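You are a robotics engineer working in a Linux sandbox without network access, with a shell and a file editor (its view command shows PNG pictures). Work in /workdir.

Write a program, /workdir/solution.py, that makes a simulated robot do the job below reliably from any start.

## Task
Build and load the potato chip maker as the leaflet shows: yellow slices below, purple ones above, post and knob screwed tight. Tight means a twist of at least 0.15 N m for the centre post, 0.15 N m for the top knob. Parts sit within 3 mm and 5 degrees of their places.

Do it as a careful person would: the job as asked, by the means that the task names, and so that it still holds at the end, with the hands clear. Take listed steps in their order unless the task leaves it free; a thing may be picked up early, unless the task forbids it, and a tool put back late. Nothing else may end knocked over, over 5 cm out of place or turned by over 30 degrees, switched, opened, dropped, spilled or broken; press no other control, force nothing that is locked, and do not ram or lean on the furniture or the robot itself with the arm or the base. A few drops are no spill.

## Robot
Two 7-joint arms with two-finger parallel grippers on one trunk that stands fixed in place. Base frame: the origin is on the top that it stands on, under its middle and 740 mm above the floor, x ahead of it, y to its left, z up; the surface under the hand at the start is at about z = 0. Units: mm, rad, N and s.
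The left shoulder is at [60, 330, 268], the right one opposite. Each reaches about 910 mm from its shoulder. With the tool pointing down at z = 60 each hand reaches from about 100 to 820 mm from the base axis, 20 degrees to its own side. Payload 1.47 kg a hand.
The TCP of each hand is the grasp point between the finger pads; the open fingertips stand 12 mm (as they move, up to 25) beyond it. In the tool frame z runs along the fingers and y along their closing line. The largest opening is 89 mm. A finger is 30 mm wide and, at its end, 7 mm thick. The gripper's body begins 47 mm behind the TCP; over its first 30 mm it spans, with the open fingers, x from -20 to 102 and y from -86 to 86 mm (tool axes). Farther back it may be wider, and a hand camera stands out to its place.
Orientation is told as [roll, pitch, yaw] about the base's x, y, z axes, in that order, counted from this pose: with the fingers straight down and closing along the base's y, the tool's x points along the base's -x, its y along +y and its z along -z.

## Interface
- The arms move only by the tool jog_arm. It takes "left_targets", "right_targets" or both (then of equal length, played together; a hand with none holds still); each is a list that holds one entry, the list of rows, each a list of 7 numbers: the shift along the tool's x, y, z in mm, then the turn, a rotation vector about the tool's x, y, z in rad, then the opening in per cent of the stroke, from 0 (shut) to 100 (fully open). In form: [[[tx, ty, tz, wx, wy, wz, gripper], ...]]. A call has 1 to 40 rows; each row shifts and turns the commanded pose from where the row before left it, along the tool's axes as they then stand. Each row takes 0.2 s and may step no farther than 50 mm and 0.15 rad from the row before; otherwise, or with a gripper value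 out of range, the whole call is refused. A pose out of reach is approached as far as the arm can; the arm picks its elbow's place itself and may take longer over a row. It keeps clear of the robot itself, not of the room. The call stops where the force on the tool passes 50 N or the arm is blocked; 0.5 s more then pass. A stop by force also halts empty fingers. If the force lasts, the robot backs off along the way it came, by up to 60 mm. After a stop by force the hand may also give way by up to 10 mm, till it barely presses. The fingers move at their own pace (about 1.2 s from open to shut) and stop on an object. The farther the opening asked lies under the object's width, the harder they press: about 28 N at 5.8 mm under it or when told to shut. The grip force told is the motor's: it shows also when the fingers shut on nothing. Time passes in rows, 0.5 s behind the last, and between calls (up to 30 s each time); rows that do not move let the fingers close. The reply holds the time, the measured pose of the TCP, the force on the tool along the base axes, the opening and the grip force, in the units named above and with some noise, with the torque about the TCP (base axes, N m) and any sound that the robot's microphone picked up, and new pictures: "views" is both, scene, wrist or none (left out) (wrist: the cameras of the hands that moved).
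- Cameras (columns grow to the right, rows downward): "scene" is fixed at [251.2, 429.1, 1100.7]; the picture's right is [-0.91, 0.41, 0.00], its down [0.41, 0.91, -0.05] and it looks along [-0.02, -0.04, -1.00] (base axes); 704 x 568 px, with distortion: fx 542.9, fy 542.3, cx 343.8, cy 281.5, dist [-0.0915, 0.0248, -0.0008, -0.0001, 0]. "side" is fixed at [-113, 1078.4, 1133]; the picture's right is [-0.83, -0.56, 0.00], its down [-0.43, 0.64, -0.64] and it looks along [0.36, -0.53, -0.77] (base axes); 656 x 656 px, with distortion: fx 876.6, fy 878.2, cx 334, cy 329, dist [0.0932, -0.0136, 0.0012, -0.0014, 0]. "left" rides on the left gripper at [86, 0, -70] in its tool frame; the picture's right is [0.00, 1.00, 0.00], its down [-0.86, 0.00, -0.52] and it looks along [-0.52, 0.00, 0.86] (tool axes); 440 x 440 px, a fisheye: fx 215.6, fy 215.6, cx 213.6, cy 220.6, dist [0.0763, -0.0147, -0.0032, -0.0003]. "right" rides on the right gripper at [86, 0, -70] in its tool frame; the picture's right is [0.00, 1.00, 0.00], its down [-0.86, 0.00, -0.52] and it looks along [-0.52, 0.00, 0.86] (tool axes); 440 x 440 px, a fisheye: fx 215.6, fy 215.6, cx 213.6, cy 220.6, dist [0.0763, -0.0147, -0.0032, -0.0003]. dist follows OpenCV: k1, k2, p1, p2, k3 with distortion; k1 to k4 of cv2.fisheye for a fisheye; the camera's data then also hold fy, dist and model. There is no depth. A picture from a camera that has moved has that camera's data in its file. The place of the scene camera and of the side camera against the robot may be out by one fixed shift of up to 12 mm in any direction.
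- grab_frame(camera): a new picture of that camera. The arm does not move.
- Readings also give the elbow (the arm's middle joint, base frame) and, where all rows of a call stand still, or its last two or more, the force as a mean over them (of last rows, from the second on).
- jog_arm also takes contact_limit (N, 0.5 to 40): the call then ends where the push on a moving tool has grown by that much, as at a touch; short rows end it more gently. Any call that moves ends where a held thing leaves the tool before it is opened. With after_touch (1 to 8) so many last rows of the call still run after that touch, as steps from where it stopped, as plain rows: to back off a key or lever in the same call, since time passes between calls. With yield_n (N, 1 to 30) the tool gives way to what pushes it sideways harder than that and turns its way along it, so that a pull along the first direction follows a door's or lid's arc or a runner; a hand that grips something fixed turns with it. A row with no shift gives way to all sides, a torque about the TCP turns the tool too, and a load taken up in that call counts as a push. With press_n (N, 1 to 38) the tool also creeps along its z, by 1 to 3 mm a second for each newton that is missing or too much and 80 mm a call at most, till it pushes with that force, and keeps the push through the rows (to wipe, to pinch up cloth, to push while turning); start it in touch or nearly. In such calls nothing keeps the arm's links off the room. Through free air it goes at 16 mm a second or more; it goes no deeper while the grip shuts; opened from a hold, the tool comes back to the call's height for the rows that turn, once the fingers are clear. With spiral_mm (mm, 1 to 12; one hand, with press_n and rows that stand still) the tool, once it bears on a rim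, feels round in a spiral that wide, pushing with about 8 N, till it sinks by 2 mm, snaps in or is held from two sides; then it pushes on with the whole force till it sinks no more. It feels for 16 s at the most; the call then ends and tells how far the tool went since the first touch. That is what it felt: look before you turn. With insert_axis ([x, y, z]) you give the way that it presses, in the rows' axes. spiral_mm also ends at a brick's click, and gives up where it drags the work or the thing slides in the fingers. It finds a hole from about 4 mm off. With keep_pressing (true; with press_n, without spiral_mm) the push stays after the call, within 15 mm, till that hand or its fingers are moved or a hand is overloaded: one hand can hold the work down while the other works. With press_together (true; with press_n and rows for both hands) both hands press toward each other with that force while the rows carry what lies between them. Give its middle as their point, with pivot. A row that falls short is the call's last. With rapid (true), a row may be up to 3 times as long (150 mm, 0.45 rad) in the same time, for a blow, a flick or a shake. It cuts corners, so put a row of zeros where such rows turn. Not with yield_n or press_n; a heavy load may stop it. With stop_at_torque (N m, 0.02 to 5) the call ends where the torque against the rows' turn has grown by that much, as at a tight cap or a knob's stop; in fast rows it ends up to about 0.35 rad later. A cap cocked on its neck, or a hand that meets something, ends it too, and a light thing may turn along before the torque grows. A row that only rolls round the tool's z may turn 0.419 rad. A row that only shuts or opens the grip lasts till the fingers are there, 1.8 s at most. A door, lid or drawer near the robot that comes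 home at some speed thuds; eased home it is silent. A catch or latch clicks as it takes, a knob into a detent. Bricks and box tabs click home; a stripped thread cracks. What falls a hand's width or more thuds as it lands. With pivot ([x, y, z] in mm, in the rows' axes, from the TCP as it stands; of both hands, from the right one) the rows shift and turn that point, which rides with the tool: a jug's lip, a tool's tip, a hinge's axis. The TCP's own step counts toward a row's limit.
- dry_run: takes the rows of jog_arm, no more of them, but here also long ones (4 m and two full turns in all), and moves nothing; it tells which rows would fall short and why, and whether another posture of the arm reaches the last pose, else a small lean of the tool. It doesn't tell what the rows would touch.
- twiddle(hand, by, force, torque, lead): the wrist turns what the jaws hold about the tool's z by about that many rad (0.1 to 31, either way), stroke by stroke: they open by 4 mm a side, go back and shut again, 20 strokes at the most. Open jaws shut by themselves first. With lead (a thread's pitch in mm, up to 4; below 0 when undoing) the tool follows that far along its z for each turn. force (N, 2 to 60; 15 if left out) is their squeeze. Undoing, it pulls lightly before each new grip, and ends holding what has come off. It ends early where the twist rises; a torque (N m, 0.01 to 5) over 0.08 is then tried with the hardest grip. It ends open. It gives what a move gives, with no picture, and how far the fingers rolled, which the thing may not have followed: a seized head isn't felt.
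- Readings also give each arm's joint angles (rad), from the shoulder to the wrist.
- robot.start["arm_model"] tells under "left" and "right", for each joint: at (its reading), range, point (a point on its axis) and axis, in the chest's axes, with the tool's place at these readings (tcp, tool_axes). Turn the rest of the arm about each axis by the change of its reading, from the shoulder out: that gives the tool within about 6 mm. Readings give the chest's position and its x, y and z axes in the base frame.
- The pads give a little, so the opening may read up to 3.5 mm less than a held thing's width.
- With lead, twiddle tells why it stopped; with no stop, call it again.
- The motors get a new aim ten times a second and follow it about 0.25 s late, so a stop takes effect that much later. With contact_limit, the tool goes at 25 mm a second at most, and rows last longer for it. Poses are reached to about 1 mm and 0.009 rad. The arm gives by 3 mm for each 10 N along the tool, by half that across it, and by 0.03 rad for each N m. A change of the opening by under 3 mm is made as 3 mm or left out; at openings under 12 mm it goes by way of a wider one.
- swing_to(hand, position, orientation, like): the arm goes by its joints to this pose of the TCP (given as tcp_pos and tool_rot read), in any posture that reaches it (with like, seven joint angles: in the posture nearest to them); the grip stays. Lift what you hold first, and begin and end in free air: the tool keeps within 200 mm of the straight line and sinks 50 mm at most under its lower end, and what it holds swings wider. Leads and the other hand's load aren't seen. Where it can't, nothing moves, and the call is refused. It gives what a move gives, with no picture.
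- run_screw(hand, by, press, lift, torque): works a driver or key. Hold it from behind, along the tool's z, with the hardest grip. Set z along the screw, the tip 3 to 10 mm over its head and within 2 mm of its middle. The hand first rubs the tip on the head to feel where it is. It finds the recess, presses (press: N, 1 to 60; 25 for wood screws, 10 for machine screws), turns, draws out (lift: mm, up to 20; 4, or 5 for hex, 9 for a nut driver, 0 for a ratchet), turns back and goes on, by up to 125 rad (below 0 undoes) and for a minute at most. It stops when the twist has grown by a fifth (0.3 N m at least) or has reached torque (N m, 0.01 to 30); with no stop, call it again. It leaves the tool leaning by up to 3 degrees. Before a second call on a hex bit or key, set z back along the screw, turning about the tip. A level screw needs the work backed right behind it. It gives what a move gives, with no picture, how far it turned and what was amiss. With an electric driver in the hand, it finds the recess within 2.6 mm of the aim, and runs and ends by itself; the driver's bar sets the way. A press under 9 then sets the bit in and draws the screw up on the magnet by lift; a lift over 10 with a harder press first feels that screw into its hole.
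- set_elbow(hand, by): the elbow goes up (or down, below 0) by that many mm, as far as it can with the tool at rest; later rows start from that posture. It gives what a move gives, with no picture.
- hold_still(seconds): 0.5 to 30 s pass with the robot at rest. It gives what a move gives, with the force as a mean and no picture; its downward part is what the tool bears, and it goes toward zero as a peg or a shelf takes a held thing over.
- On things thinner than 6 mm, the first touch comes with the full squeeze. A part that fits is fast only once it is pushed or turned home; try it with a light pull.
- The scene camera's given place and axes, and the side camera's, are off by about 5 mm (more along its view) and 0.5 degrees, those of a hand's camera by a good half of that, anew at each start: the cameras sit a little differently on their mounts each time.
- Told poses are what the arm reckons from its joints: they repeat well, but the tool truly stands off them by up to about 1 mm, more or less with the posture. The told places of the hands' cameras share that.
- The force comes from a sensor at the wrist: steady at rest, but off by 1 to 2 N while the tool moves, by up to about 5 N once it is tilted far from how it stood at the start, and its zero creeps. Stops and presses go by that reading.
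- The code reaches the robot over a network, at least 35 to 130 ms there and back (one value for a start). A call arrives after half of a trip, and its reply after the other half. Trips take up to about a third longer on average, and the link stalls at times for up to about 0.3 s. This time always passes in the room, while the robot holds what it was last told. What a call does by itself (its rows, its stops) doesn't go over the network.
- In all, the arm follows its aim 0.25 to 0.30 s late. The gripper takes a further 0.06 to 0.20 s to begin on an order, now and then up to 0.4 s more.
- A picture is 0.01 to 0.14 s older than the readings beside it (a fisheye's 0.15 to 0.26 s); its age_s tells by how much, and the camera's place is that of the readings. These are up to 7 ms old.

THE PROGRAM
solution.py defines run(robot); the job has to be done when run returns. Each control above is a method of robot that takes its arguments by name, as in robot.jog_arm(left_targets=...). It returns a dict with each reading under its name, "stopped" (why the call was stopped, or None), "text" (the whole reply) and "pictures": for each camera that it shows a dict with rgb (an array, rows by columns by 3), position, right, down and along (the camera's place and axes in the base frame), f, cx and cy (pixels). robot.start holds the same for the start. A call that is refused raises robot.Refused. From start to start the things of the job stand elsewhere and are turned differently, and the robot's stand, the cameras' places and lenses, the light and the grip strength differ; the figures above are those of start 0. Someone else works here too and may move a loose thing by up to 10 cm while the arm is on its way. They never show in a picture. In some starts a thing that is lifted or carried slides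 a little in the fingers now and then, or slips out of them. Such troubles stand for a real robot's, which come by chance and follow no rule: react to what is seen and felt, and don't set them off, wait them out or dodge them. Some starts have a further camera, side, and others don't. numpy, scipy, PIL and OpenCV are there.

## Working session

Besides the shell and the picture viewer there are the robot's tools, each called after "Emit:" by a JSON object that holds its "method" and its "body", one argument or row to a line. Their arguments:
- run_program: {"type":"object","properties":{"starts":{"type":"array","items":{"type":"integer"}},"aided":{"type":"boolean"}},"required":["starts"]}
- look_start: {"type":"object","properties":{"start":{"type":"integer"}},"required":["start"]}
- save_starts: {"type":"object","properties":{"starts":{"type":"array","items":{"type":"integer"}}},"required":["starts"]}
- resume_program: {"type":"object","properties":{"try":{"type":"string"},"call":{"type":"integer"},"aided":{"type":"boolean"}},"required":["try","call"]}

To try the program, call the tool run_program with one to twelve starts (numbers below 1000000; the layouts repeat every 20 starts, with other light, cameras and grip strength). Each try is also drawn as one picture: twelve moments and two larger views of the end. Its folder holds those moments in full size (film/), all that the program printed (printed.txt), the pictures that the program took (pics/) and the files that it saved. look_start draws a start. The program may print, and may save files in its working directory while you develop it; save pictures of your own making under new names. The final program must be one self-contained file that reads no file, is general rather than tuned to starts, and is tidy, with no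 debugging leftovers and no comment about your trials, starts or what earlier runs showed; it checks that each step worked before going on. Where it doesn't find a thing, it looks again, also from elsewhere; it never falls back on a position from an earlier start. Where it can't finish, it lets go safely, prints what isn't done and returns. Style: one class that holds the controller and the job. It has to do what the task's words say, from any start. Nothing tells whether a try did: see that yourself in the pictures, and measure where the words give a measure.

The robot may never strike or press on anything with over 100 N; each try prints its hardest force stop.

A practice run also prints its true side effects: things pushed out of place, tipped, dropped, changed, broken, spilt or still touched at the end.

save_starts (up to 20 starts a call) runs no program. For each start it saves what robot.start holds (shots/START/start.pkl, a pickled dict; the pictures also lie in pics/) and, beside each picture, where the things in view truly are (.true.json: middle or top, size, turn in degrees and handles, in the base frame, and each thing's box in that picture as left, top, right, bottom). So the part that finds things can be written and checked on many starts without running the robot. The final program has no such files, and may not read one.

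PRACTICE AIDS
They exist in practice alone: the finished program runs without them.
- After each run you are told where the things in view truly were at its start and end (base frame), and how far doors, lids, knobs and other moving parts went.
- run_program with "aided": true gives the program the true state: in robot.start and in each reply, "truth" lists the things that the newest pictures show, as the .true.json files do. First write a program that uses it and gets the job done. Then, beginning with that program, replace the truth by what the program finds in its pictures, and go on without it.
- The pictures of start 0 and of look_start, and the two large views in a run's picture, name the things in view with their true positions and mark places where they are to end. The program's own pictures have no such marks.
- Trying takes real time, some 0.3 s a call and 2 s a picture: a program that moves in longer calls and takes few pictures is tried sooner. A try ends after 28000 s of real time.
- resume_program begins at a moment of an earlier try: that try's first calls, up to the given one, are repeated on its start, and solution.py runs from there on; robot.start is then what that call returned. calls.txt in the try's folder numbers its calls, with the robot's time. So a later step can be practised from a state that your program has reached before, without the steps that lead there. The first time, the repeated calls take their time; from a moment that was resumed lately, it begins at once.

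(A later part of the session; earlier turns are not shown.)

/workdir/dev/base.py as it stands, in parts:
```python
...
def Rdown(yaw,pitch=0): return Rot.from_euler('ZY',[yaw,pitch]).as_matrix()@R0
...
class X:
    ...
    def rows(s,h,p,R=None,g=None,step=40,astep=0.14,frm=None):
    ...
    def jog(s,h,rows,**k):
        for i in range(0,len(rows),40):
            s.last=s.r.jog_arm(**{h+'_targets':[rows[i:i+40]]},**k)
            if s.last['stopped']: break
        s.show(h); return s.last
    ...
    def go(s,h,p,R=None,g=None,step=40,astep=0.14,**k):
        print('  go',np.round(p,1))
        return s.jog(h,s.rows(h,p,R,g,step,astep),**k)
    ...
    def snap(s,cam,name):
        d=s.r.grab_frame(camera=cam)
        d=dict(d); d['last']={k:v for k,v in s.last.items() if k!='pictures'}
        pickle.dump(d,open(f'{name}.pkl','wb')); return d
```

Emit:
{"method": "run_program", "body": {
  "starts": [4],
  "aided": true
}}

```text
start 4: the program ran to its end; ended at 46 s after 55 calls; force stops 0; side effects: none; picture: runs/002_start4/film.png
truly, at the start (base frame, mm): drip dish middle [342.0, 1.0, 21.0], turned -159.0 degrees; slotted ring middle [269.0, -412.0, 13.0], turned -92.0 degrees; yellow potato slice middle [224.0, 361.0, 28.0], turned -108.0 degrees; yellow potato slice middle [266.0, 348.0, 28.0], turned -108.0 degrees; yellow potato slice middle [308.0, 334.0, 28.0], turned -108.0 degrees; yellow potato slice middle [350.0, 321.0, 28.0], turned -108.0 degrees; yellow potato slice middle [391.0, 307.0, 28.0], turned -108.0 degrees; yellow potato slice middle [433.0, 294.0, 28.0], turned -108.0 degrees; slotted ring middle [422.0, -327.0, 13.0], turned -92.0 degrees; purple potato slice middle [248.0, 437.0, 28.0], turned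 -108.0 degrees; purple potato slice middle [290.0, 424.0, 28.0], turned -108.0 degrees; purple potato slice middle [332.0, 410.0, 28.0], turned -108.0 degrees; purple potato slice middle [374.0, 397.0, 28.0], turned -108.0 degrees; purple potato slice middle [416.0, 384.0, 28.0], turned -108.0 degrees; purple potato slice middle [458.0, 370.0, 28.0], turned -108.0 degrees; centre post middle [432.0, -458.0, 49.0], turned 88.0 degrees
truly, at the end (base frame, mm): drip dish middle [342.0, 1.0, 21.0], turned -159.0 degrees; slotted ring middle [269.0, -412.0, 13.0], turned -92.0 degrees; yellow potato slice middle [224.0, 361.0, 28.0], turned -108.0 degrees; yellow potato slice middle [266.0, 348.0, 28.0], turned -108.0 degrees; yellow potato slice middle [308.0, 334.0, 28.0], turned -108.0 degrees; yellow potato slice middle [350.0, 321.0, 28.0], turned -108.0 degrees; yellow potato slice middle [391.0, 307.0, 28.0], turned -108.0 degrees; yellow potato slice middle [433.0, 294.0, 28.0], turned -108.0 degrees; slotted ring middle [422.0, -327.0, 13.0], turned -92.0 degrees; purple potato slice middle [248.0, 437.0, 28.0], turned -108.0 degrees; purple potato slice middle [290.0, 424.0, 28.0], turned -108.0 degrees; purple potato slice middle [332.0, 410.0, 28.0], turned -108.0 degrees; purple potato slice middle [374.0, 397.0, 28.0], turned -108.0 degrees; purple potato slice middle [416.0, 384.0, 28.0], turned -108.0 degrees; purple potato slice middle [458.0, 370.0, 28.0], turned -108.0 degrees; centre post middle [432.0, -458.0, 49.0], turned 88.0 degrees
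0, 13.0], 'size': [152.0, 152.0, 18.0], 'yaw': -92.0, 'tilt': 0, 'foot_top_z': [4.0, 22.0]}, {'name': 'purple potato slice', 'centre': [248.0, 437.0, 28.0], 'size': [44.0, 3.0, 44.0], 'yaw': -108.0, 'tilt': 5, 'foot_top_z': [4.0, 52.0]}, {'name': 'purple potato slice', 'centre': [290.0, 424.0, 28.0], 'size': [44.0, 3.0, 44.0], 'yaw': -108.0, 'tilt': 5, 'foot_top_z': [4.0, 52.0]}, {'name': 'purple potato slice', 'centre': [332.0, 410.0, 28.0], 'size': [44.0, 3.0, 44.0], 'yaw': -108.0, 'tilt': 5, 'foot_top_z': [4.0, 52.0]}, {'name': 'purple potato slice', 'centre': [374.0, 397.0, 28.0], 'size': [44.0, 3.0, 44.0], 'yaw': -108.0, 'tilt': 5, 'foot_top_z': [4.0, 52.0]}, {'name': 'purple potato slice', 'centre': [416.0, 384.0, 28.0], 'size': [44.0, 3.0, 44.0], 'yaw': -108.0, 'tilt': 5, 'foot_top_z': [4.0, 52.0]}, {'name': 'purple potato slice', 'centre': [458.0, 370.0, 28.0], 'size': [44.0, 3.0, 44.0], 'yaw': -108.0, 'tilt': 5, 'foot_top_z': [4.0, 52.0]}, {'name': 'centre post', 'centre': [432.0, -458.0, 49.0], 'size': [27.0, 27.0, 89.0], 'yaw': 88.0, 'tilt': 0, 'foot_top_z': [4.0, 93.0]}]
  go [340 366 200]
 left t 34.6 [339.9, 366.3, 200.2] [0.002, 0.003, -1.572] F [-0.1, 0.1, -0.1] M [-0.03, 0.0, 0.0] w 88.7 0.1 q [-0.374, -0.661, 0.225, 2.686, 0.15, 1.108, 1.306] None 
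  go [340 330  90]
 left t 36.0 [340.0, 329.4, 90.5] [-0.003, -0.004, -1.88] F [-0.1, 0.0, -0.4] M [-0.02, 0.0, -0.01] w 88.7 0.0 q [-0.253, -0.422, 0.288, 2.876, 0.188, 0.686, 1.126] None 
  go [340 330  90]
 left t 38.2 [339.9, 329.7, 90.3] [0.0, 0.002, -0.993] F [-0.2, 0.2, 0.0] M [-0.04, -0.03, 0.0] w 88.7 0.1 q [-0.405, -0.449, 0.463, 2.876, 0.305, 0.696, 1.927] None 
 left t 40.0 [339.9, 329.7, 90.2] [0.0, 0.002, -0.997] F [-0.1, 0.2, -0.1] M [-0.04, -0.03, 0.0] w 44.8 0.1 q [-0.405, -0.449, 0.461, 2.876, 0.304, 0.696, 1.925] None 
 left t 41.4 [339.9, 329.7, 90.2] [0.0, 0.002, -0.997] F [0.0, 0.3, -0.1] M [-0.06, -0.01, 0.0] w 26.8 0.1 q [-0.405, -0.449, 0.461, 2.876, 0.304, 0.696, 1.925] None 
 left t 42.8 [339.9, 329.7, 90.1] [0.0, 0.002, -0.997] F [0.0, 0.3, -0.1] M [-0.06, -0.01, 0.0] w 17.6 0.0 q [-0.405, -0.449, 0.461, 2.876, 0.304, 0.696, 1.925] None 
 left t 44.0 [339.9, 329.7, 90.1] [0.0, 0.002, -0.997] F [-0.2, 0.2, -0.1] M [-0.05, -0.04, 0.0] w 9.5 0.0 q [-0.405, -0.449, 0.461, 2.876, 0.304, 0.696, 1.925] None 
 left t 45.2 [339.8, 329.7, 90.0] [0.0, 0.002, -0.997] F [-0.1, 0.2, -0.1] M [-0.05, -0.03, 0.0] w 0.0 23.6 q [-0.405, -0.449, 0.461, 2.876, 0.304, 0.696, 1.925] None
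```

```bash
cd /workdir; ls runs/002_start4 runs/002_start4/*/ | head -90; cut -c1-330 runs/002_start4/printed.txt | head -75; head -5 runs/002_start4/calls.txt | cut -c1-300
```

```text
runs/002_start4:
calls.txt
dish0.pkl
dish1.pkl
dish2.pkl
film
film.png
g0.pkl
g10.pkl
g20.pkl
g30.pkl
g50.pkl
knob0.pkl
knob1.pkl
leaf0.pkl
leafa0.pkl
leafa1.pkl
leafa2.pkl
leafb0.pkl
leafb1.pkl
pics
post0.pkl
post1.pkl
printed.txt
rack0.pkl
rack1.pkl
rack2.pkl
ring0.pkl
ring1.pkl
ring2.pkl
ring3.pkl
scene.pkl
solution.py

runs/002_start4/film/:
00_0s.png
01_6s.png
02_11s.png
03_17s.png
04_23s.png
05_28s.png
06_28s.png
07_35s.png
08_40s.png
09_45s.png
10_45s.png
11_46s.png

runs/002_start4/pics/:
000_left.json
000_left.png
000_right.json
000_right.png
000_scene.json
000_scene.png
000_side.json
000_side.png
002_right.json
002_right.png
004_right.json
004_right.png
006_right.json
006_right.png
009_right.json
009_right.png
011_right.json
011_right.png
013_right.json
013_right.png
016_right.json
016_right.png
018_right.json
018_right.png
020_right.json
020_right.png
025_right.json
025_right.png
027_right.json
027_right.png
029_right.json
029_right.png
032_right.json
032_right.png
035_right.json
035_right.png
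037_right.json
037_right.png
041_right.json
041_right.png
043_right.json
/workdir/runs/002_start4 3.13.15 (main, Aug  5 2026, 12:25:43) [GCC 15.3.0] ['Refused', '__class__', '__copy__', '__deepcopy__', '__delattr__', '__dict__', '__dir__', '__doc__', '__eq__', '__firstlineno__', '__format__', '__ge__', '__getattr__', '__getattribute__', '__getstate__', '__gt__', '__hash__', '__init__', '__init_subcla
[{'name': 'drip dish', 'centre': [342.0, 1.0, 21.0], 'size': [190.0, 190.0, 41.0], 'yaw': -159.0, 'tilt': 0, 'foot_top_z': [0.0, 41.0]}, {'name': 'slotted ring', 'centre': [269.0, -412.0, 13.0], 'size': [152.0, 152.0, 18.0], 'yaw': -92.0, 'tilt': 0, 'foot_top_z': [4.0, 22.0]}, {'name': 'yellow potato slice', 'centre': [224.0, 36
  go [430   0 220]
 right t 1.3 [429.9, -0.0, 219.9] [0.003, -0.246, 0.002] F [-0.3, 0.0, -0.2] M [0.0, -0.04, 0.0] w 88.7 0.1 q [0.712, -0.024, 0.077, 2.149, -0.225, 0.852, -2.218] None 
time: 1.3
left_tcp_pos: [422.2, 482.1, 264.1]
left_tool_rot: [0.0, 0.0, 0.0]
left_contact_force: [0.0, 0.0, 0.0]
left_moment: [-0.01, 0.0, 0.0]
left_width: 88.7
left_gripper_force: 0.0
left_joint angles: [-0.84, -0.305, 0.394, 2.222, 0.124, 1.204, 2.637]
left_elbow: [47.0, 285.8, 562.0]
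right_tcp_pos: [429.9, -0.0, 219.9]
right_tool_rot: [0.003, -0.246, 0.002]
right_contact_force: [-0.3, 0.0, -0.2]
right_moment: [0.0, -0.04, 0.0]
right_width: 88.7
right_gripper_force: 0.1
right_joint angles: [0.712, -0.024, 0.077, 2.149, -0.225, 0.852, -2.218]
right_elbow: [92.0, -296.9, 562.0]
right joints allow a turn about the tool's z of: [5.236, -0.698]
chest position: [-0.1, -0.1, 268.2]
chest axes: [[1.0, 0.0, 0.0], [0.0, 1.0, 0.0], [0.0, 0.0, 1.0]] ['stopped', 'text', 'time', 'left_tcp_pos', 'left_tool_rot', 'left_contact_force', 'left_moment', 'left_width', 'left_gripper_force', 'left_joint angles', 'left_elbow', 'right_tcp_pos', 'right_tool_rot', 'right_contact_force', 'right_moment', 'right_width', 'right_g
taken ['stopped', 'text', 'taken', 'truth', 'pictures', 'last']
  go [500 100 215]
 right t 3.0 [500.3, 100.4, 214.8] [-0.003, -0.454, -0.002] F [-0.8, 0.1, -0.8] M [-0.01, -0.16, -0.01] w 88.7 0.0 q [0.787, 0.309, 0.091, 1.794, -0.525, 0.81, -1.946] None 
  go [500   0 215]
 right t 4.6 [499.6, -1.5, 215.7] [-0.002, -0.454, -0.002] F [-0.4, 0.1, -0.5] M [-0.01, -0.09, 0.0] w 88.7 0.0 q [0.667, 0.072, 0.056, 2.115, -0.499, 0.665, -2.066] None 
  go [ 500 -100  215]
 right t 6.0 [500.2, -99.5, 213.9] [0.006, -0.443, -0.002] F [-0.8, 0.2, -0.6] M [-0.03, -0.15, -0.02] w 88.7 0.1 q [0.569, -0.113, -0.031, 2.347, -0.426, 0.559, -2.283] None 
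  go [460 -80 110]
 right t 7.4 [460.5, -80.6, 109.9] [-0.002, -0.3, 0.0] F [-0.8, 0.2, -0.3] M [-0.03, -0.14, 0.01] w 88.7 0.0 q [0.585, 0.065, 0.002, 2.423, -0.405, 0.433, -2.204] None 
  go [460  80 110]
 right t 9.2 [459.8, 80.3, 109.7] [-0.004, -0.3, -0.002] F [-0.5, 0.5, -0.3] M [-0.07, -0.09, -0.01] w 88.7 0.1 q [0.813, 0.37, 0.044, 1.977, -0.415, 0.637, -1.97] None 
  go [342   1 120]
 right t 11.0 [342.0, 0.2, 119.6] [0.003, -0.005, 0.004] F [-0.1, 0.2, -0.1] M [-0.03, -0.01, 0.0] w 88.7 0.0 q [0.689, 0.038, 0.176, 2.339, -0.012, 0.759, -2.271] None 
  go [342   1  60]
 right t 12.2 [342.3, 0.9, 60.2] [0.002, 0.003, 0.004] F [0.2, 0.2, 0.3] M [-0.03, 0.03, 0.01] w 88.7 0.0 q [0.686, 0.178, 0.175, 2.37, -0.049, 0.597, -2.246] None 
  go [385   1  45]
 right t 13.4 [385.2, 1.1, 45.1] [-0.005, 0.002, -0.003] F [-0.1, 0.1, 0.1] M [-0.03, -0.02, 0.01] w 88.7 0.1 q [0.648, 0.293, 0.145, 2.26, -0.079, 0.599, -2.285] None 
  go [385   1 150]
 right t 14.8 [384.0, 0.5, 149.9] [0.002, -0.004, -0.003] F [-0.1, 0.2, 0.1] M [-0.05, -0.01, 0.0] w 88.7 0.0 q [0.618, 0.073, 0.18, 2.196, -0.019, 0.871, -2.328] None 
  go [ 422 -200  150]
 right t 17.1 [423.3, -199.9, 150.1] [0.002, -0.002, -0.995] F [0.0, 0.2, 0.2] M [-0.03, 0.0, 0.0] w 88.7 0.0 q [0.365, -0.173, -0.021, 2.468, -0.005, 0.845, -1.798] None 
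  go [ 422 -327  150]
 right t 18.8 [421.9, -326.9, 149.4] [-0.007, 0.005, -1.574] F [-0.1, -0.1, 0.3] M [0.01, -0.01, 0.01] w 88.7 0.0 q [0.162, -0.25, -0.155, 2.539, -0.042, 0.855, -1.527] None 
  go [ 422 -327   55]
 right t 20.1 [421.7, -327.3, 55.8] [-0.002, -0.005, -1.571] F [-0.2, 0.4, 0.1] M [-0.06, -0.03, 0.0] w 88.7 0.1 q [0.169, -0.012, -0.161, 2.634, -0.014, 0.522, -1.55] None 
  go [ 422 -370   50]
 right t 21.4 [422.4, -370.0, 49.8] [0.005, -0.002, -1.571] F [0.0, 0.2, 0.2] M [-0.05, 0.0, 0.01] w 88.7 0.0 q [0.108, 0.01, -0.216, 2.634, 0.002, 0.49, -1.681] None 
  go [ 422 -410   50]
 right t 22.6 [422.1, -410.2, 49.4] [0.003, 0.005, -1.568] F [-0.1, 0.3, 0.0] M [-0.03, 0.0, 0.01] w 88.7 0.0 q [0.049, 0.033, -0.267, 2.609, 0.031, 0.499, -1.819] None 
  go [ 422 -410  130]
 right t 24.0 [421.9, -410.1, 130.6] [-0.004, 0.0, -1.567] F [0.1, -0.1, 0.0] M [0.01, 0.02, 0.01] w 88.7 0.2 q [0.04, -0.187, -0.257, 2.538, -0.066, 0.789, -1.74] None 
  go [ 432 -458  130]
 right t 25.4 [432.8, -457.5, 129.8] [0.004, -0.004, -1.569] F [-0.1, 0.2, 0.0] M [-0.03, -0.01, 0.02] w 88.7 0.0 q [-0.002, -0.113, -0.325, 2.468, -0.056, 0.778, -1.859] None 
  go [ 432 -458   70]
 right t 26.6 [431.2, -458.3, 69.7] [-0.003, -0.001, -1.569] F [-0.1, 0.1, 0.2] M [-0.03, -0.01, 0.01] w 88.7 0.2 q [0.0, 0.038, -0.33, 2.519, 0.016, 0.59, -1.916] None 
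  go [ 432 -458  150]
 right t 27.9 [431.8, -457.9, 151.2] [0.002, 0.003, -1.576] F [0.2, 0.4, 0.2] M [-0.07, 0.03, -0.01] w 88.7 0.0 q [-0.005, -0.157, -0.323, 2.44, -0.061, 0.852, -1.85] None 
  go [ 270 -285  150]
 right t 30.0 [269.1, -285.6, 149.2] [0.0, -0.002, -1.569] F [0.2, 0.1, 0.2] M [-0.03, 0.04, 0.01] w 88.7 0.1 q [0.225, -0.918, -0.014, 2.976, -0.014, 1.086, -1.349] None 
  go [ 270 -300   50]
 right t 31.4 [269.9, -299.8, 50.2] [-0.005, 0.0, -1.569] F [-0.2, 0.3, 0.6] M [-0.06, -0.02, 0.0] w 88.7 0.0 q [0.183, -0.569, -0.065, 3.136, -0.063, 0.579, -1.391] None 
[{'name': 'drip dish', 'centre': [342.0, 1.0, 21.0], 'size': [190.0, 190.0, 41.0], 'yaw': -159.0, 'tilt': 0, 'foot_top_z': [0.0, 41.0]}, {'name': 'slotted ring', 'centre': [269.0, -412.0, 13.0], 'size': [152.0, 152.0, 18.0], 'yaw': -92.0, 'tilt': 0, 'foot_top_z': [4.0, 22.0]}, {'name': 'yellow potato slice', 'centre': [224.0, 36
  go [340 366 200]
 left t 34.6 [339.9, 366.3, 200.2] [0.002, 0.003, -1.572] F [-0.1, 0.1, -0.1] M [-0.03, 0.0, 0.0] w 88.7 0.1 q [-0.374, -0.661, 0.225, 2.686, 0.15, 1.108, 1.306] None 
  go [340 330  90]
 left t 36.0 [340.0, 329.4, 90.5] [-0.003, -0.004, -1.88] F [-0.1, 0.0, -0.4] M [-0.02, 0.0, -0.01] w 88.7 0.0 q [-0.253, -0.422, 0.288, 2.876, 0.188, 0.686, 1.126] None 
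  go [340 330  90]
 left t 38.2 [339.9, 329.7, 90.3] [0.0, 0.002, -0.993] F [-0.2, 0.2, 0.0] M [-0.04, -0.03, 0.0] w 88.7 0.1 q [-0.405, -0.449, 0.463, 2.876, 0.305, 0.696, 1.927] None 
 left t 40.0 [339.9, 329.7, 90.2] [0.0, 0.002, -0.997] F [-0.1, 0.2, -0.1] M [-0.04, -0.03, 0.0] w 44.8 0.1 q [-0.405, -0.449, 0.461, 2.876, 0.304, 0.696, 1.925] None 
 left t 41.4 [339.9, 329.7, 90.2] [0.0, 0.002, -0.997] F [0.0, 0.3, -0.1] M [-0.06, -0.01, 0.0] w 26.8 0.1 q [-0.405, -0.449, 0.461, 2.876, 0.304, 0.696, 1.925] None 
 left t 42.8 [339.9, 329.7, 90.1] [0.0, 0.002, -0.997] F [0.0, 0.3, -0.1] M [-0.06, -0.01, 0.0] w 17.6 0.0 q [-0.405, -0.449, 0.461, 2.876, 0.304, 0.696, 1.925] None 
1 1.3 s jog_arm
2 1.4 s grab_frame
3 3.0 s jog_arm
4 3.1 s grab_frame
5 4.6 s jog_arm
```

```bash
cd /workdir; cat > dev/sheet.py <<'EOF'
import sys,pickle,cv2,numpy as np
# sheet.py out scale cols dir names...
out,sc,cols,d=sys.argv[1],float(sys.argv[2]),int(sys.argv[3]),sys.argv[4]
ims=[]
for n in sys.argv[5:]:
    crop=None
    if '@' in n: n,c=n.split('@'); crop=list(map(int,c.split(',')))
    if n.endswith('.png'): im=cv2.imread(f'{d}/{n}')
    else: im=list(pickle.load(open(f'{d}/{n}.pkl','rb'))['pictures'].values())[0]['rgb'][...,::-1].copy()
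    if crop: im=im[crop[1]:crop[1]+crop[3],crop[0]:crop[0]+crop[2]]
    im=cv2.resize(im,None,fx=sc,fy=sc,interpolation=cv2.INTER_CUBIC if sc>=1 else cv2.INTER_AREA); cv2.putText(im,n[-20:],(5,15),0,.5,(0,255,0),1); ims.append(im)
H=max(i.shape[0] for i in ims);W=max(i.shape[1] for i in ims)
ims=[np.pad(i,((0,H-i.shape[0]),(0,W-i.shape[1]),(0,0))) for i in ims]
while len(ims)%cols: ims.append(ims[0]*0)
cv2.imwrite(f'/workdir/v/{out}.png',np.vstack([np.hstack(ims[i:i+cols]) for i in range(0,len(ims),cols)]))
EOF
python3 dev/sheet.py a 2 2 runs/002_start4 leafa0 leafa2 leafb0 leafb1
python3 dev/sheet.py b 1.5 3 runs/002_start4 dish1 ring1 ring2 post1 knob1 rack1
```

```text
(no output)
```

View /workdir/v/a.png

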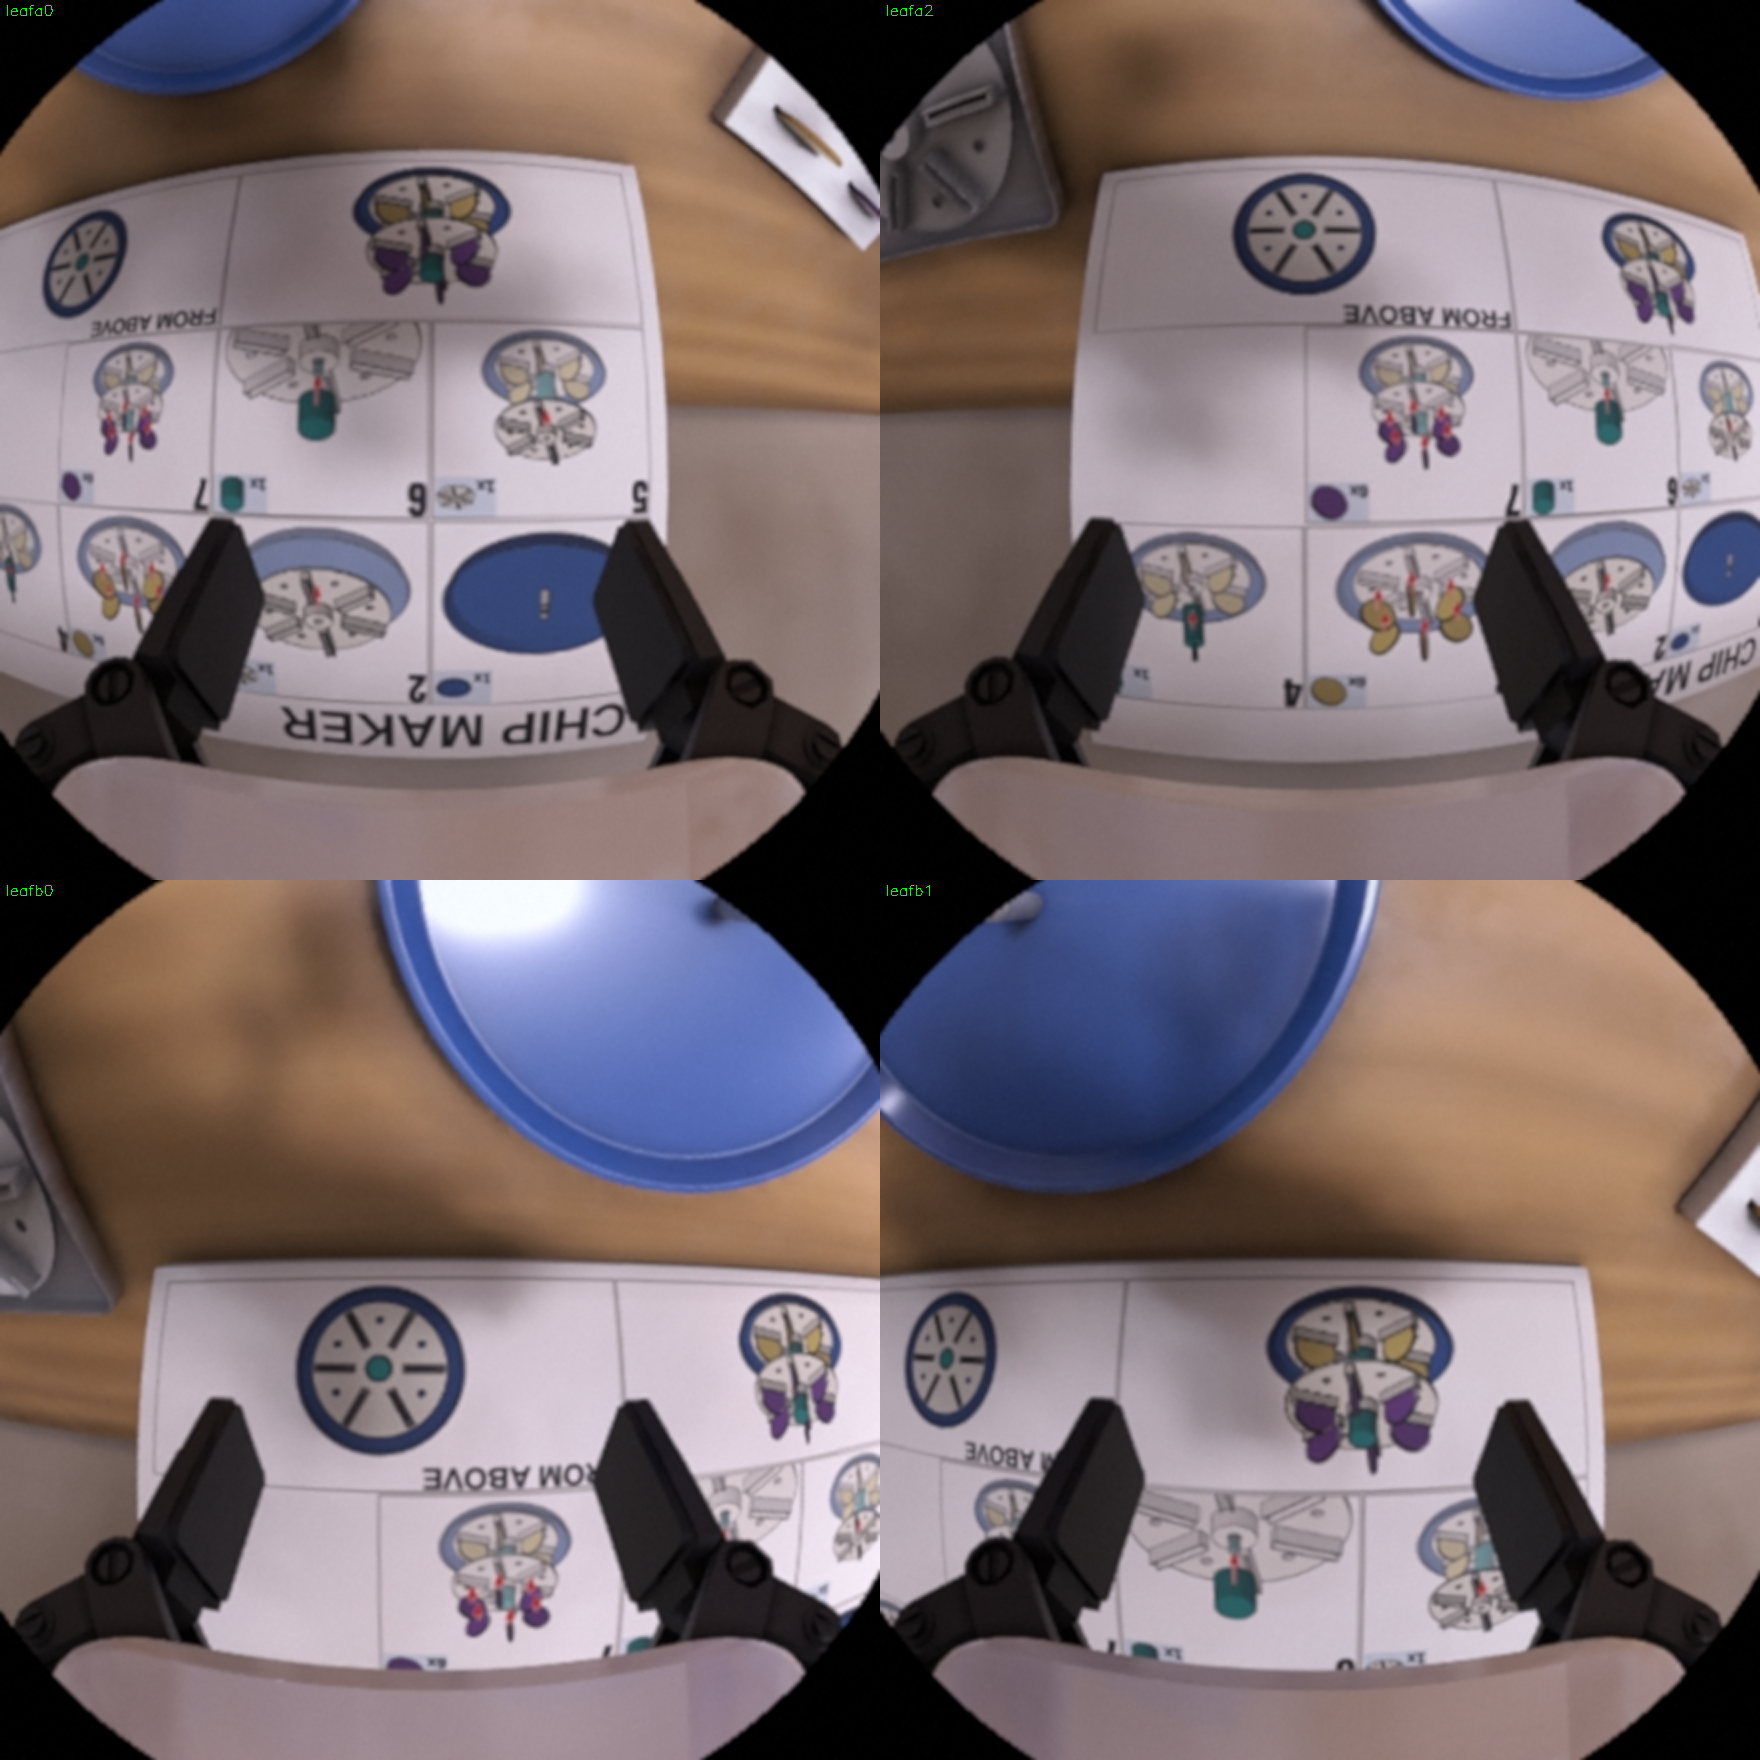

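View /workdir/v/b.png

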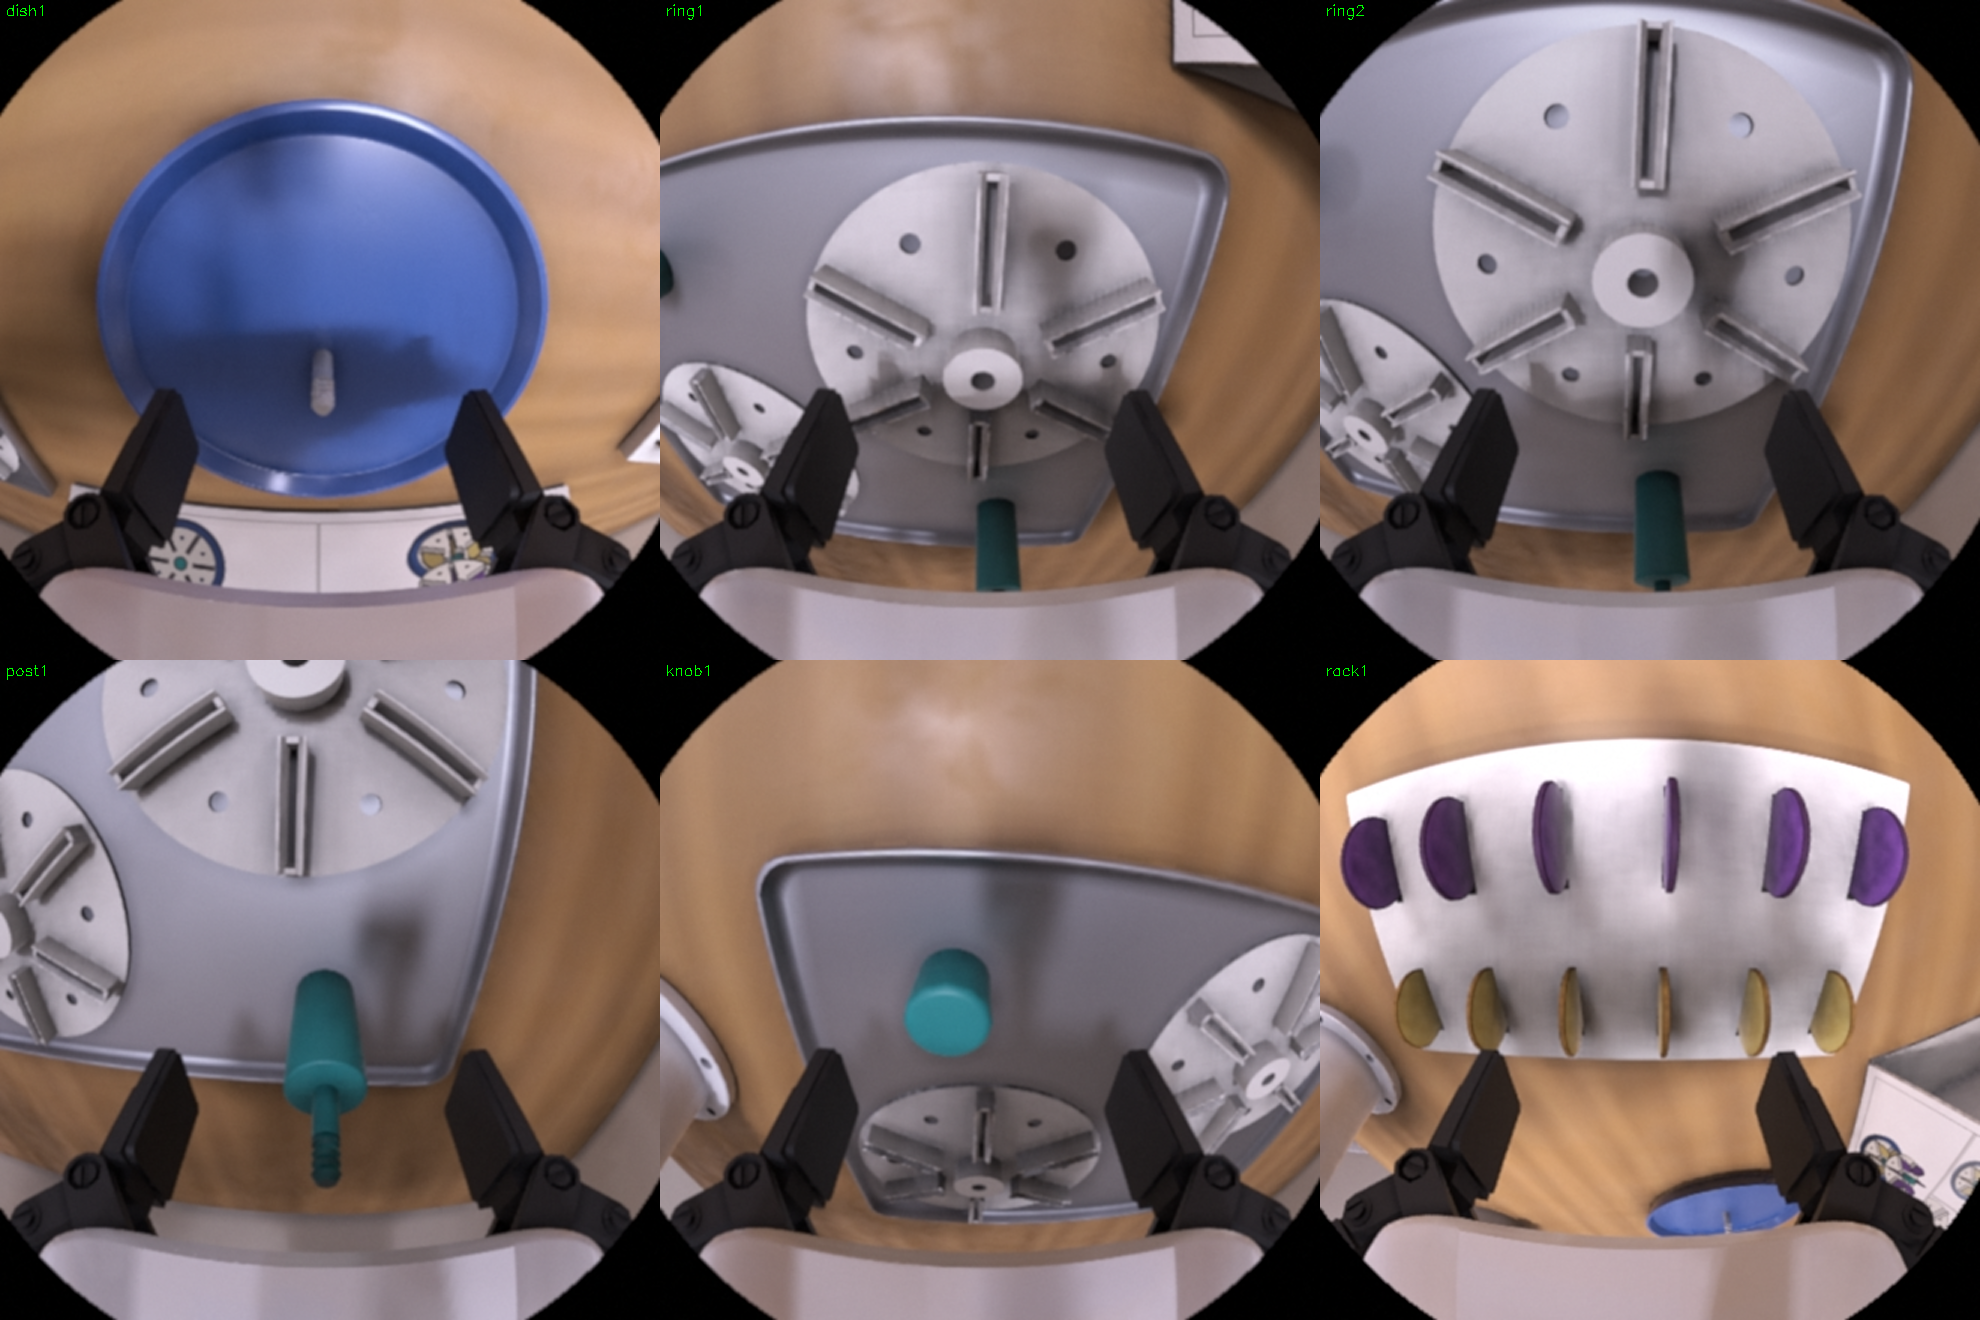

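```bash
cd /workdir; cat > dev/cam.py <<'EOF'
import numpy as np,cv2,pickle,json
class Cam:
    def __init__(s,p):
        s.rgb=p.get('rgb'); s.p=np.array(p['position'],float); A=np.array([p['right'],p['down'],p['along']],float)
        u,_,vt=np.linalg.svd(A); s.A=u@vt
        s.f=np.array([p['f'],p.get('fy',p['f'])]); s.c=np.array([p['cx'],p['cy']]); s.d=np.array(p['dist'],float); s.fish=p['model']=='fisheye'
    def proj(s,P):
        Q=(np.asarray(P,float)-s.p)@s.A.T
        if s.fish:
            r=np.hypot(Q[...,0],Q[...,1])+1e-9; t=np.arctan2(r,Q[...,2]); t2=t*t;k=s.d
            td=t*(1+t2*(k[0]+t2*(k[1]+t2*(k[2]+t2*k[3]))))
            return Q[...,:2]*(td/r)[...,None]*s.f+s.c
        x,y=Q[...,0]/Q[...,2],Q[...,1]/Q[...,2]; r2=x*x+y*y;k=s.d; g=1+r2*(k[0]+r2*(k[1]+r2*k[4]))
        return np.stack([x*g+2*k[2]*x*y+k[3]*(r2+2*x*x),y*g+k[2]*(r2+2*y*y)+2*k[3]*x*y],-1)*s.f+s.c
    def ray(s,uv):
        q=(np.asarray(uv,float)-s.c)/s.f; td=np.linalg.norm(q,axis=-1)+1e-12; t=td.copy();k=s.d
        for _ in range(12): t2=t*t; t=td/(1+t2*(k[0]+t2*(k[1]+t2*(k[2]+t2*k[3]))))
        return np.concatenate([q*(np.sin(t)/td)[...,None],np.cos(t)[...,None]],-1)@s.A
    def plane(s,o,a,b,half,res):
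        g=np.arange(-half,half+1e-6,res); P=np.asarray(o,float)+g[None,:,None]*np.asarray(a,float)+g[:,None,None]*np.asarray(b,float)
        uv=s.proj(P).astype(np.float32); return cv2.remap(s.rgb,uv[...,0],uv[...,1],cv2.INTER_CUBIC)
def load(f):
    if f.endswith('.png'):
        p=json.load(open(f[:-4]+'.json')); p['rgb']=cv2.imread(f)[...,::-1].copy(); return Cam(p)
    d=pickle.load(open(f,'rb')); c=Cam(list(d['pictures'].values())[0]); c.last=d.get('last'); c.truth=d.get('truth'); return c
def grid(im,half,res,step=10):
    im=im.copy()
    for t in np.arange(-(half//step)*step,half+1,step):
        k=int(round((t+half)/res))
        for t2 in np.arange(-(half//step)*step,half+1,step):
            cv2.circle(im,(k,int(round((t2+half)/res))),1,(255,0,0),-1)
        cv2.putText(im,str(int(t)),(k-8,10),0,.35,(0,255,0),1);cv2.putText(im,str(int(t)),(0,k+3),0,.35,(0,255,0),1)
    return im
EOF
python3 -c "
import sys;sys.path.insert(0,'dev')
from cam import *
d='runs/002_start4/'
a=np.radians(-92);e1=[np.cos(a),np.sin(a),0];e2=[-np.sin(a),np.cos(a),0]
ims=[]
for n in ['ring1','ring2','ring3']:
    c=load(d+n+'.pkl'); print(c.p)
    ims.append(np.vstack([grid(c.plane([422,-327,z],e1,e2,80,.1),80,.1,5)[620:980] for z in (20,)]))
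cv2.imwrite('v/a.png',np.vstack(ims)[...,::-1])
ims=[]
c=load(d+'post1.pkl'); ims.append(grid(c.plane([432,-458,50],[1,0,0],[0,0,-1],50,.125),50,.125,5)[:,200:600])
c=load(d+'ring3.pkl'); ims.append(grid(c.plane([432,-458,50],[1,0,0],[0,0,-1],50,.125),50,.125,5)[:,200:600])
c=load(d+'dish1.pkl'); ims.append(grid(c.plane([342,1,50],[0,1,0],[0,0,-1],50,.125),50,.125,5)[:,200:600])
cv2.imwrite('v/b.png',np.hstack(ims)[...,::-1])
"
```

```text
[ 421.  -240.8  124.8]
[ 420.9 -283.4  119.6]
[ 420.7 -324.7  120.2]
```

View /workdir/v/a.png

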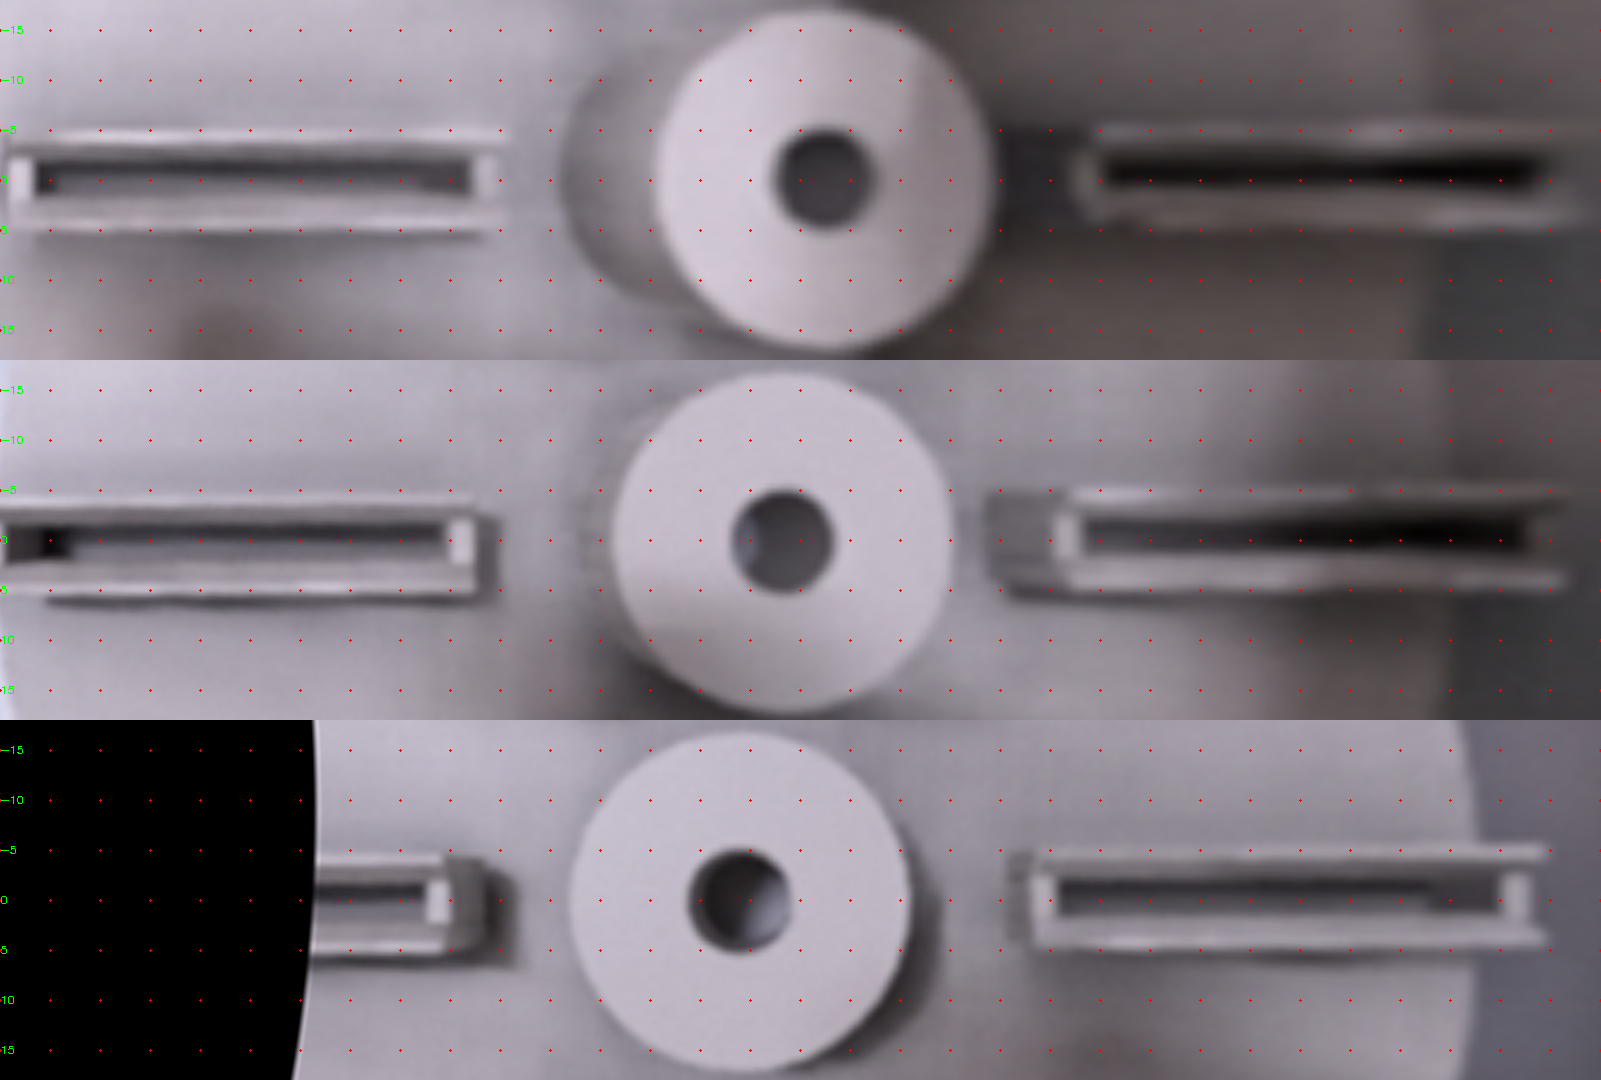

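View /workdir/v/b.png

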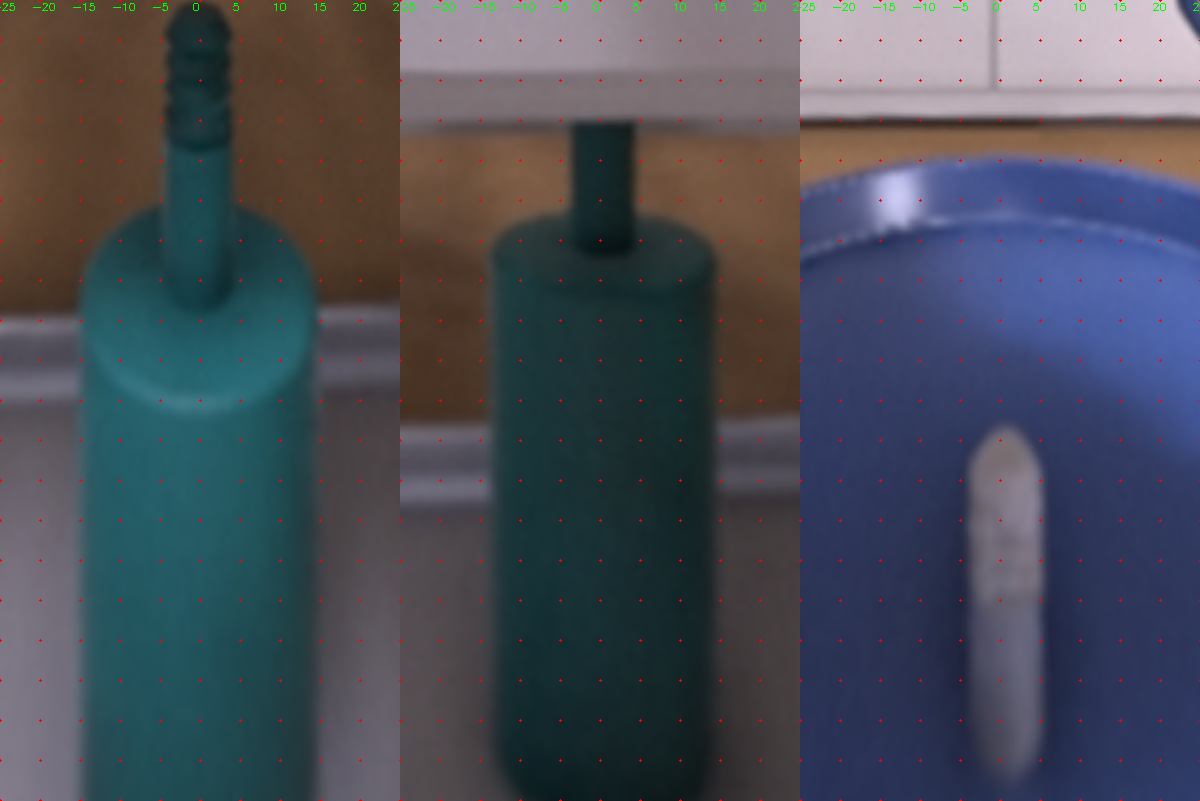

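```bash
cd /workdir; cat > dev/e2.py <<'EOF'
def run(robot):
    x=X(robot)
    h='right'
    print('--- repeat')
    for i in range(3):
        x.jog(h,[[20,0,0,0,0,0,100]]); x.jog(h,[[-20,0,0,0,0,0,100]])
    print('--- small')
    for i in range(5): x.jog(h,[[0,0.3,0,0,0,0,100]])
    for i in range(4): x.jog(h,[[0,-0.5,0,0,0,0,100]])
    for i in range(6): x.jog(h,[[0,0,5,0,0,0,100]])
    for i in range(3): x.jog(h,[[0,0,15,0,0,0,100]])
    x.jog(h,[[0,0,0,0,0,0,100]]*3)
    print(x.last['text'])
    d=robot.dry_run(right_targets=[x.rows(h,[220,-330,30],Rdown(-1.57),step=100,astep=1)]); print(d)
    d=robot.dry_run(right_targets=[x.rows(h,[320,-330,30],Rdown(-1.57),step=100,astep=1)]); print(d)
    x.go(h,[360,-330,220],Rdown(-1.57))
    try:
        x.last=robot.swing_to(hand=h,position=[300,-330,220],orientation=[0,0,-1.57],like=[0,-0.1,0.2,2.2,3.0,-0.9,1.57]); print(x.last['text'])
        x.snap('side','s0'); x.snap('scene','s1')
        x.go(h,[220,-330,100]);x.go(h,[220,-330,50]); x.snap('side','s2')
        x.go(h,[200,-330,50]);x.go(h,[220,-400,50]);x.go(h,[220,-260,50]);x.go(h,[220,-260,150]);x.go(h,[342,0,150]); x.snap('side','s3')
        x.go(h,[342,0,70]);x.go(h,[342,100,70]);x.go(h,[342,0,150]);x.go(h,[250,-330,150]);x.go(h,[342,-600,150]);x.go(h,[300,-330,220])
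        x.last=robot.swing_to(hand=h,position=[360,-330,220],orientation=[0,0,-1.57],like=[0,-0.1,0.,2.2,0,0.9,-1.57]); print(x.last['text'])
    except robot.Refused as e: print('REF',e)
EOF
cat dev/base.py dev/e2.py > solution.py
```

```text
(no output)
```

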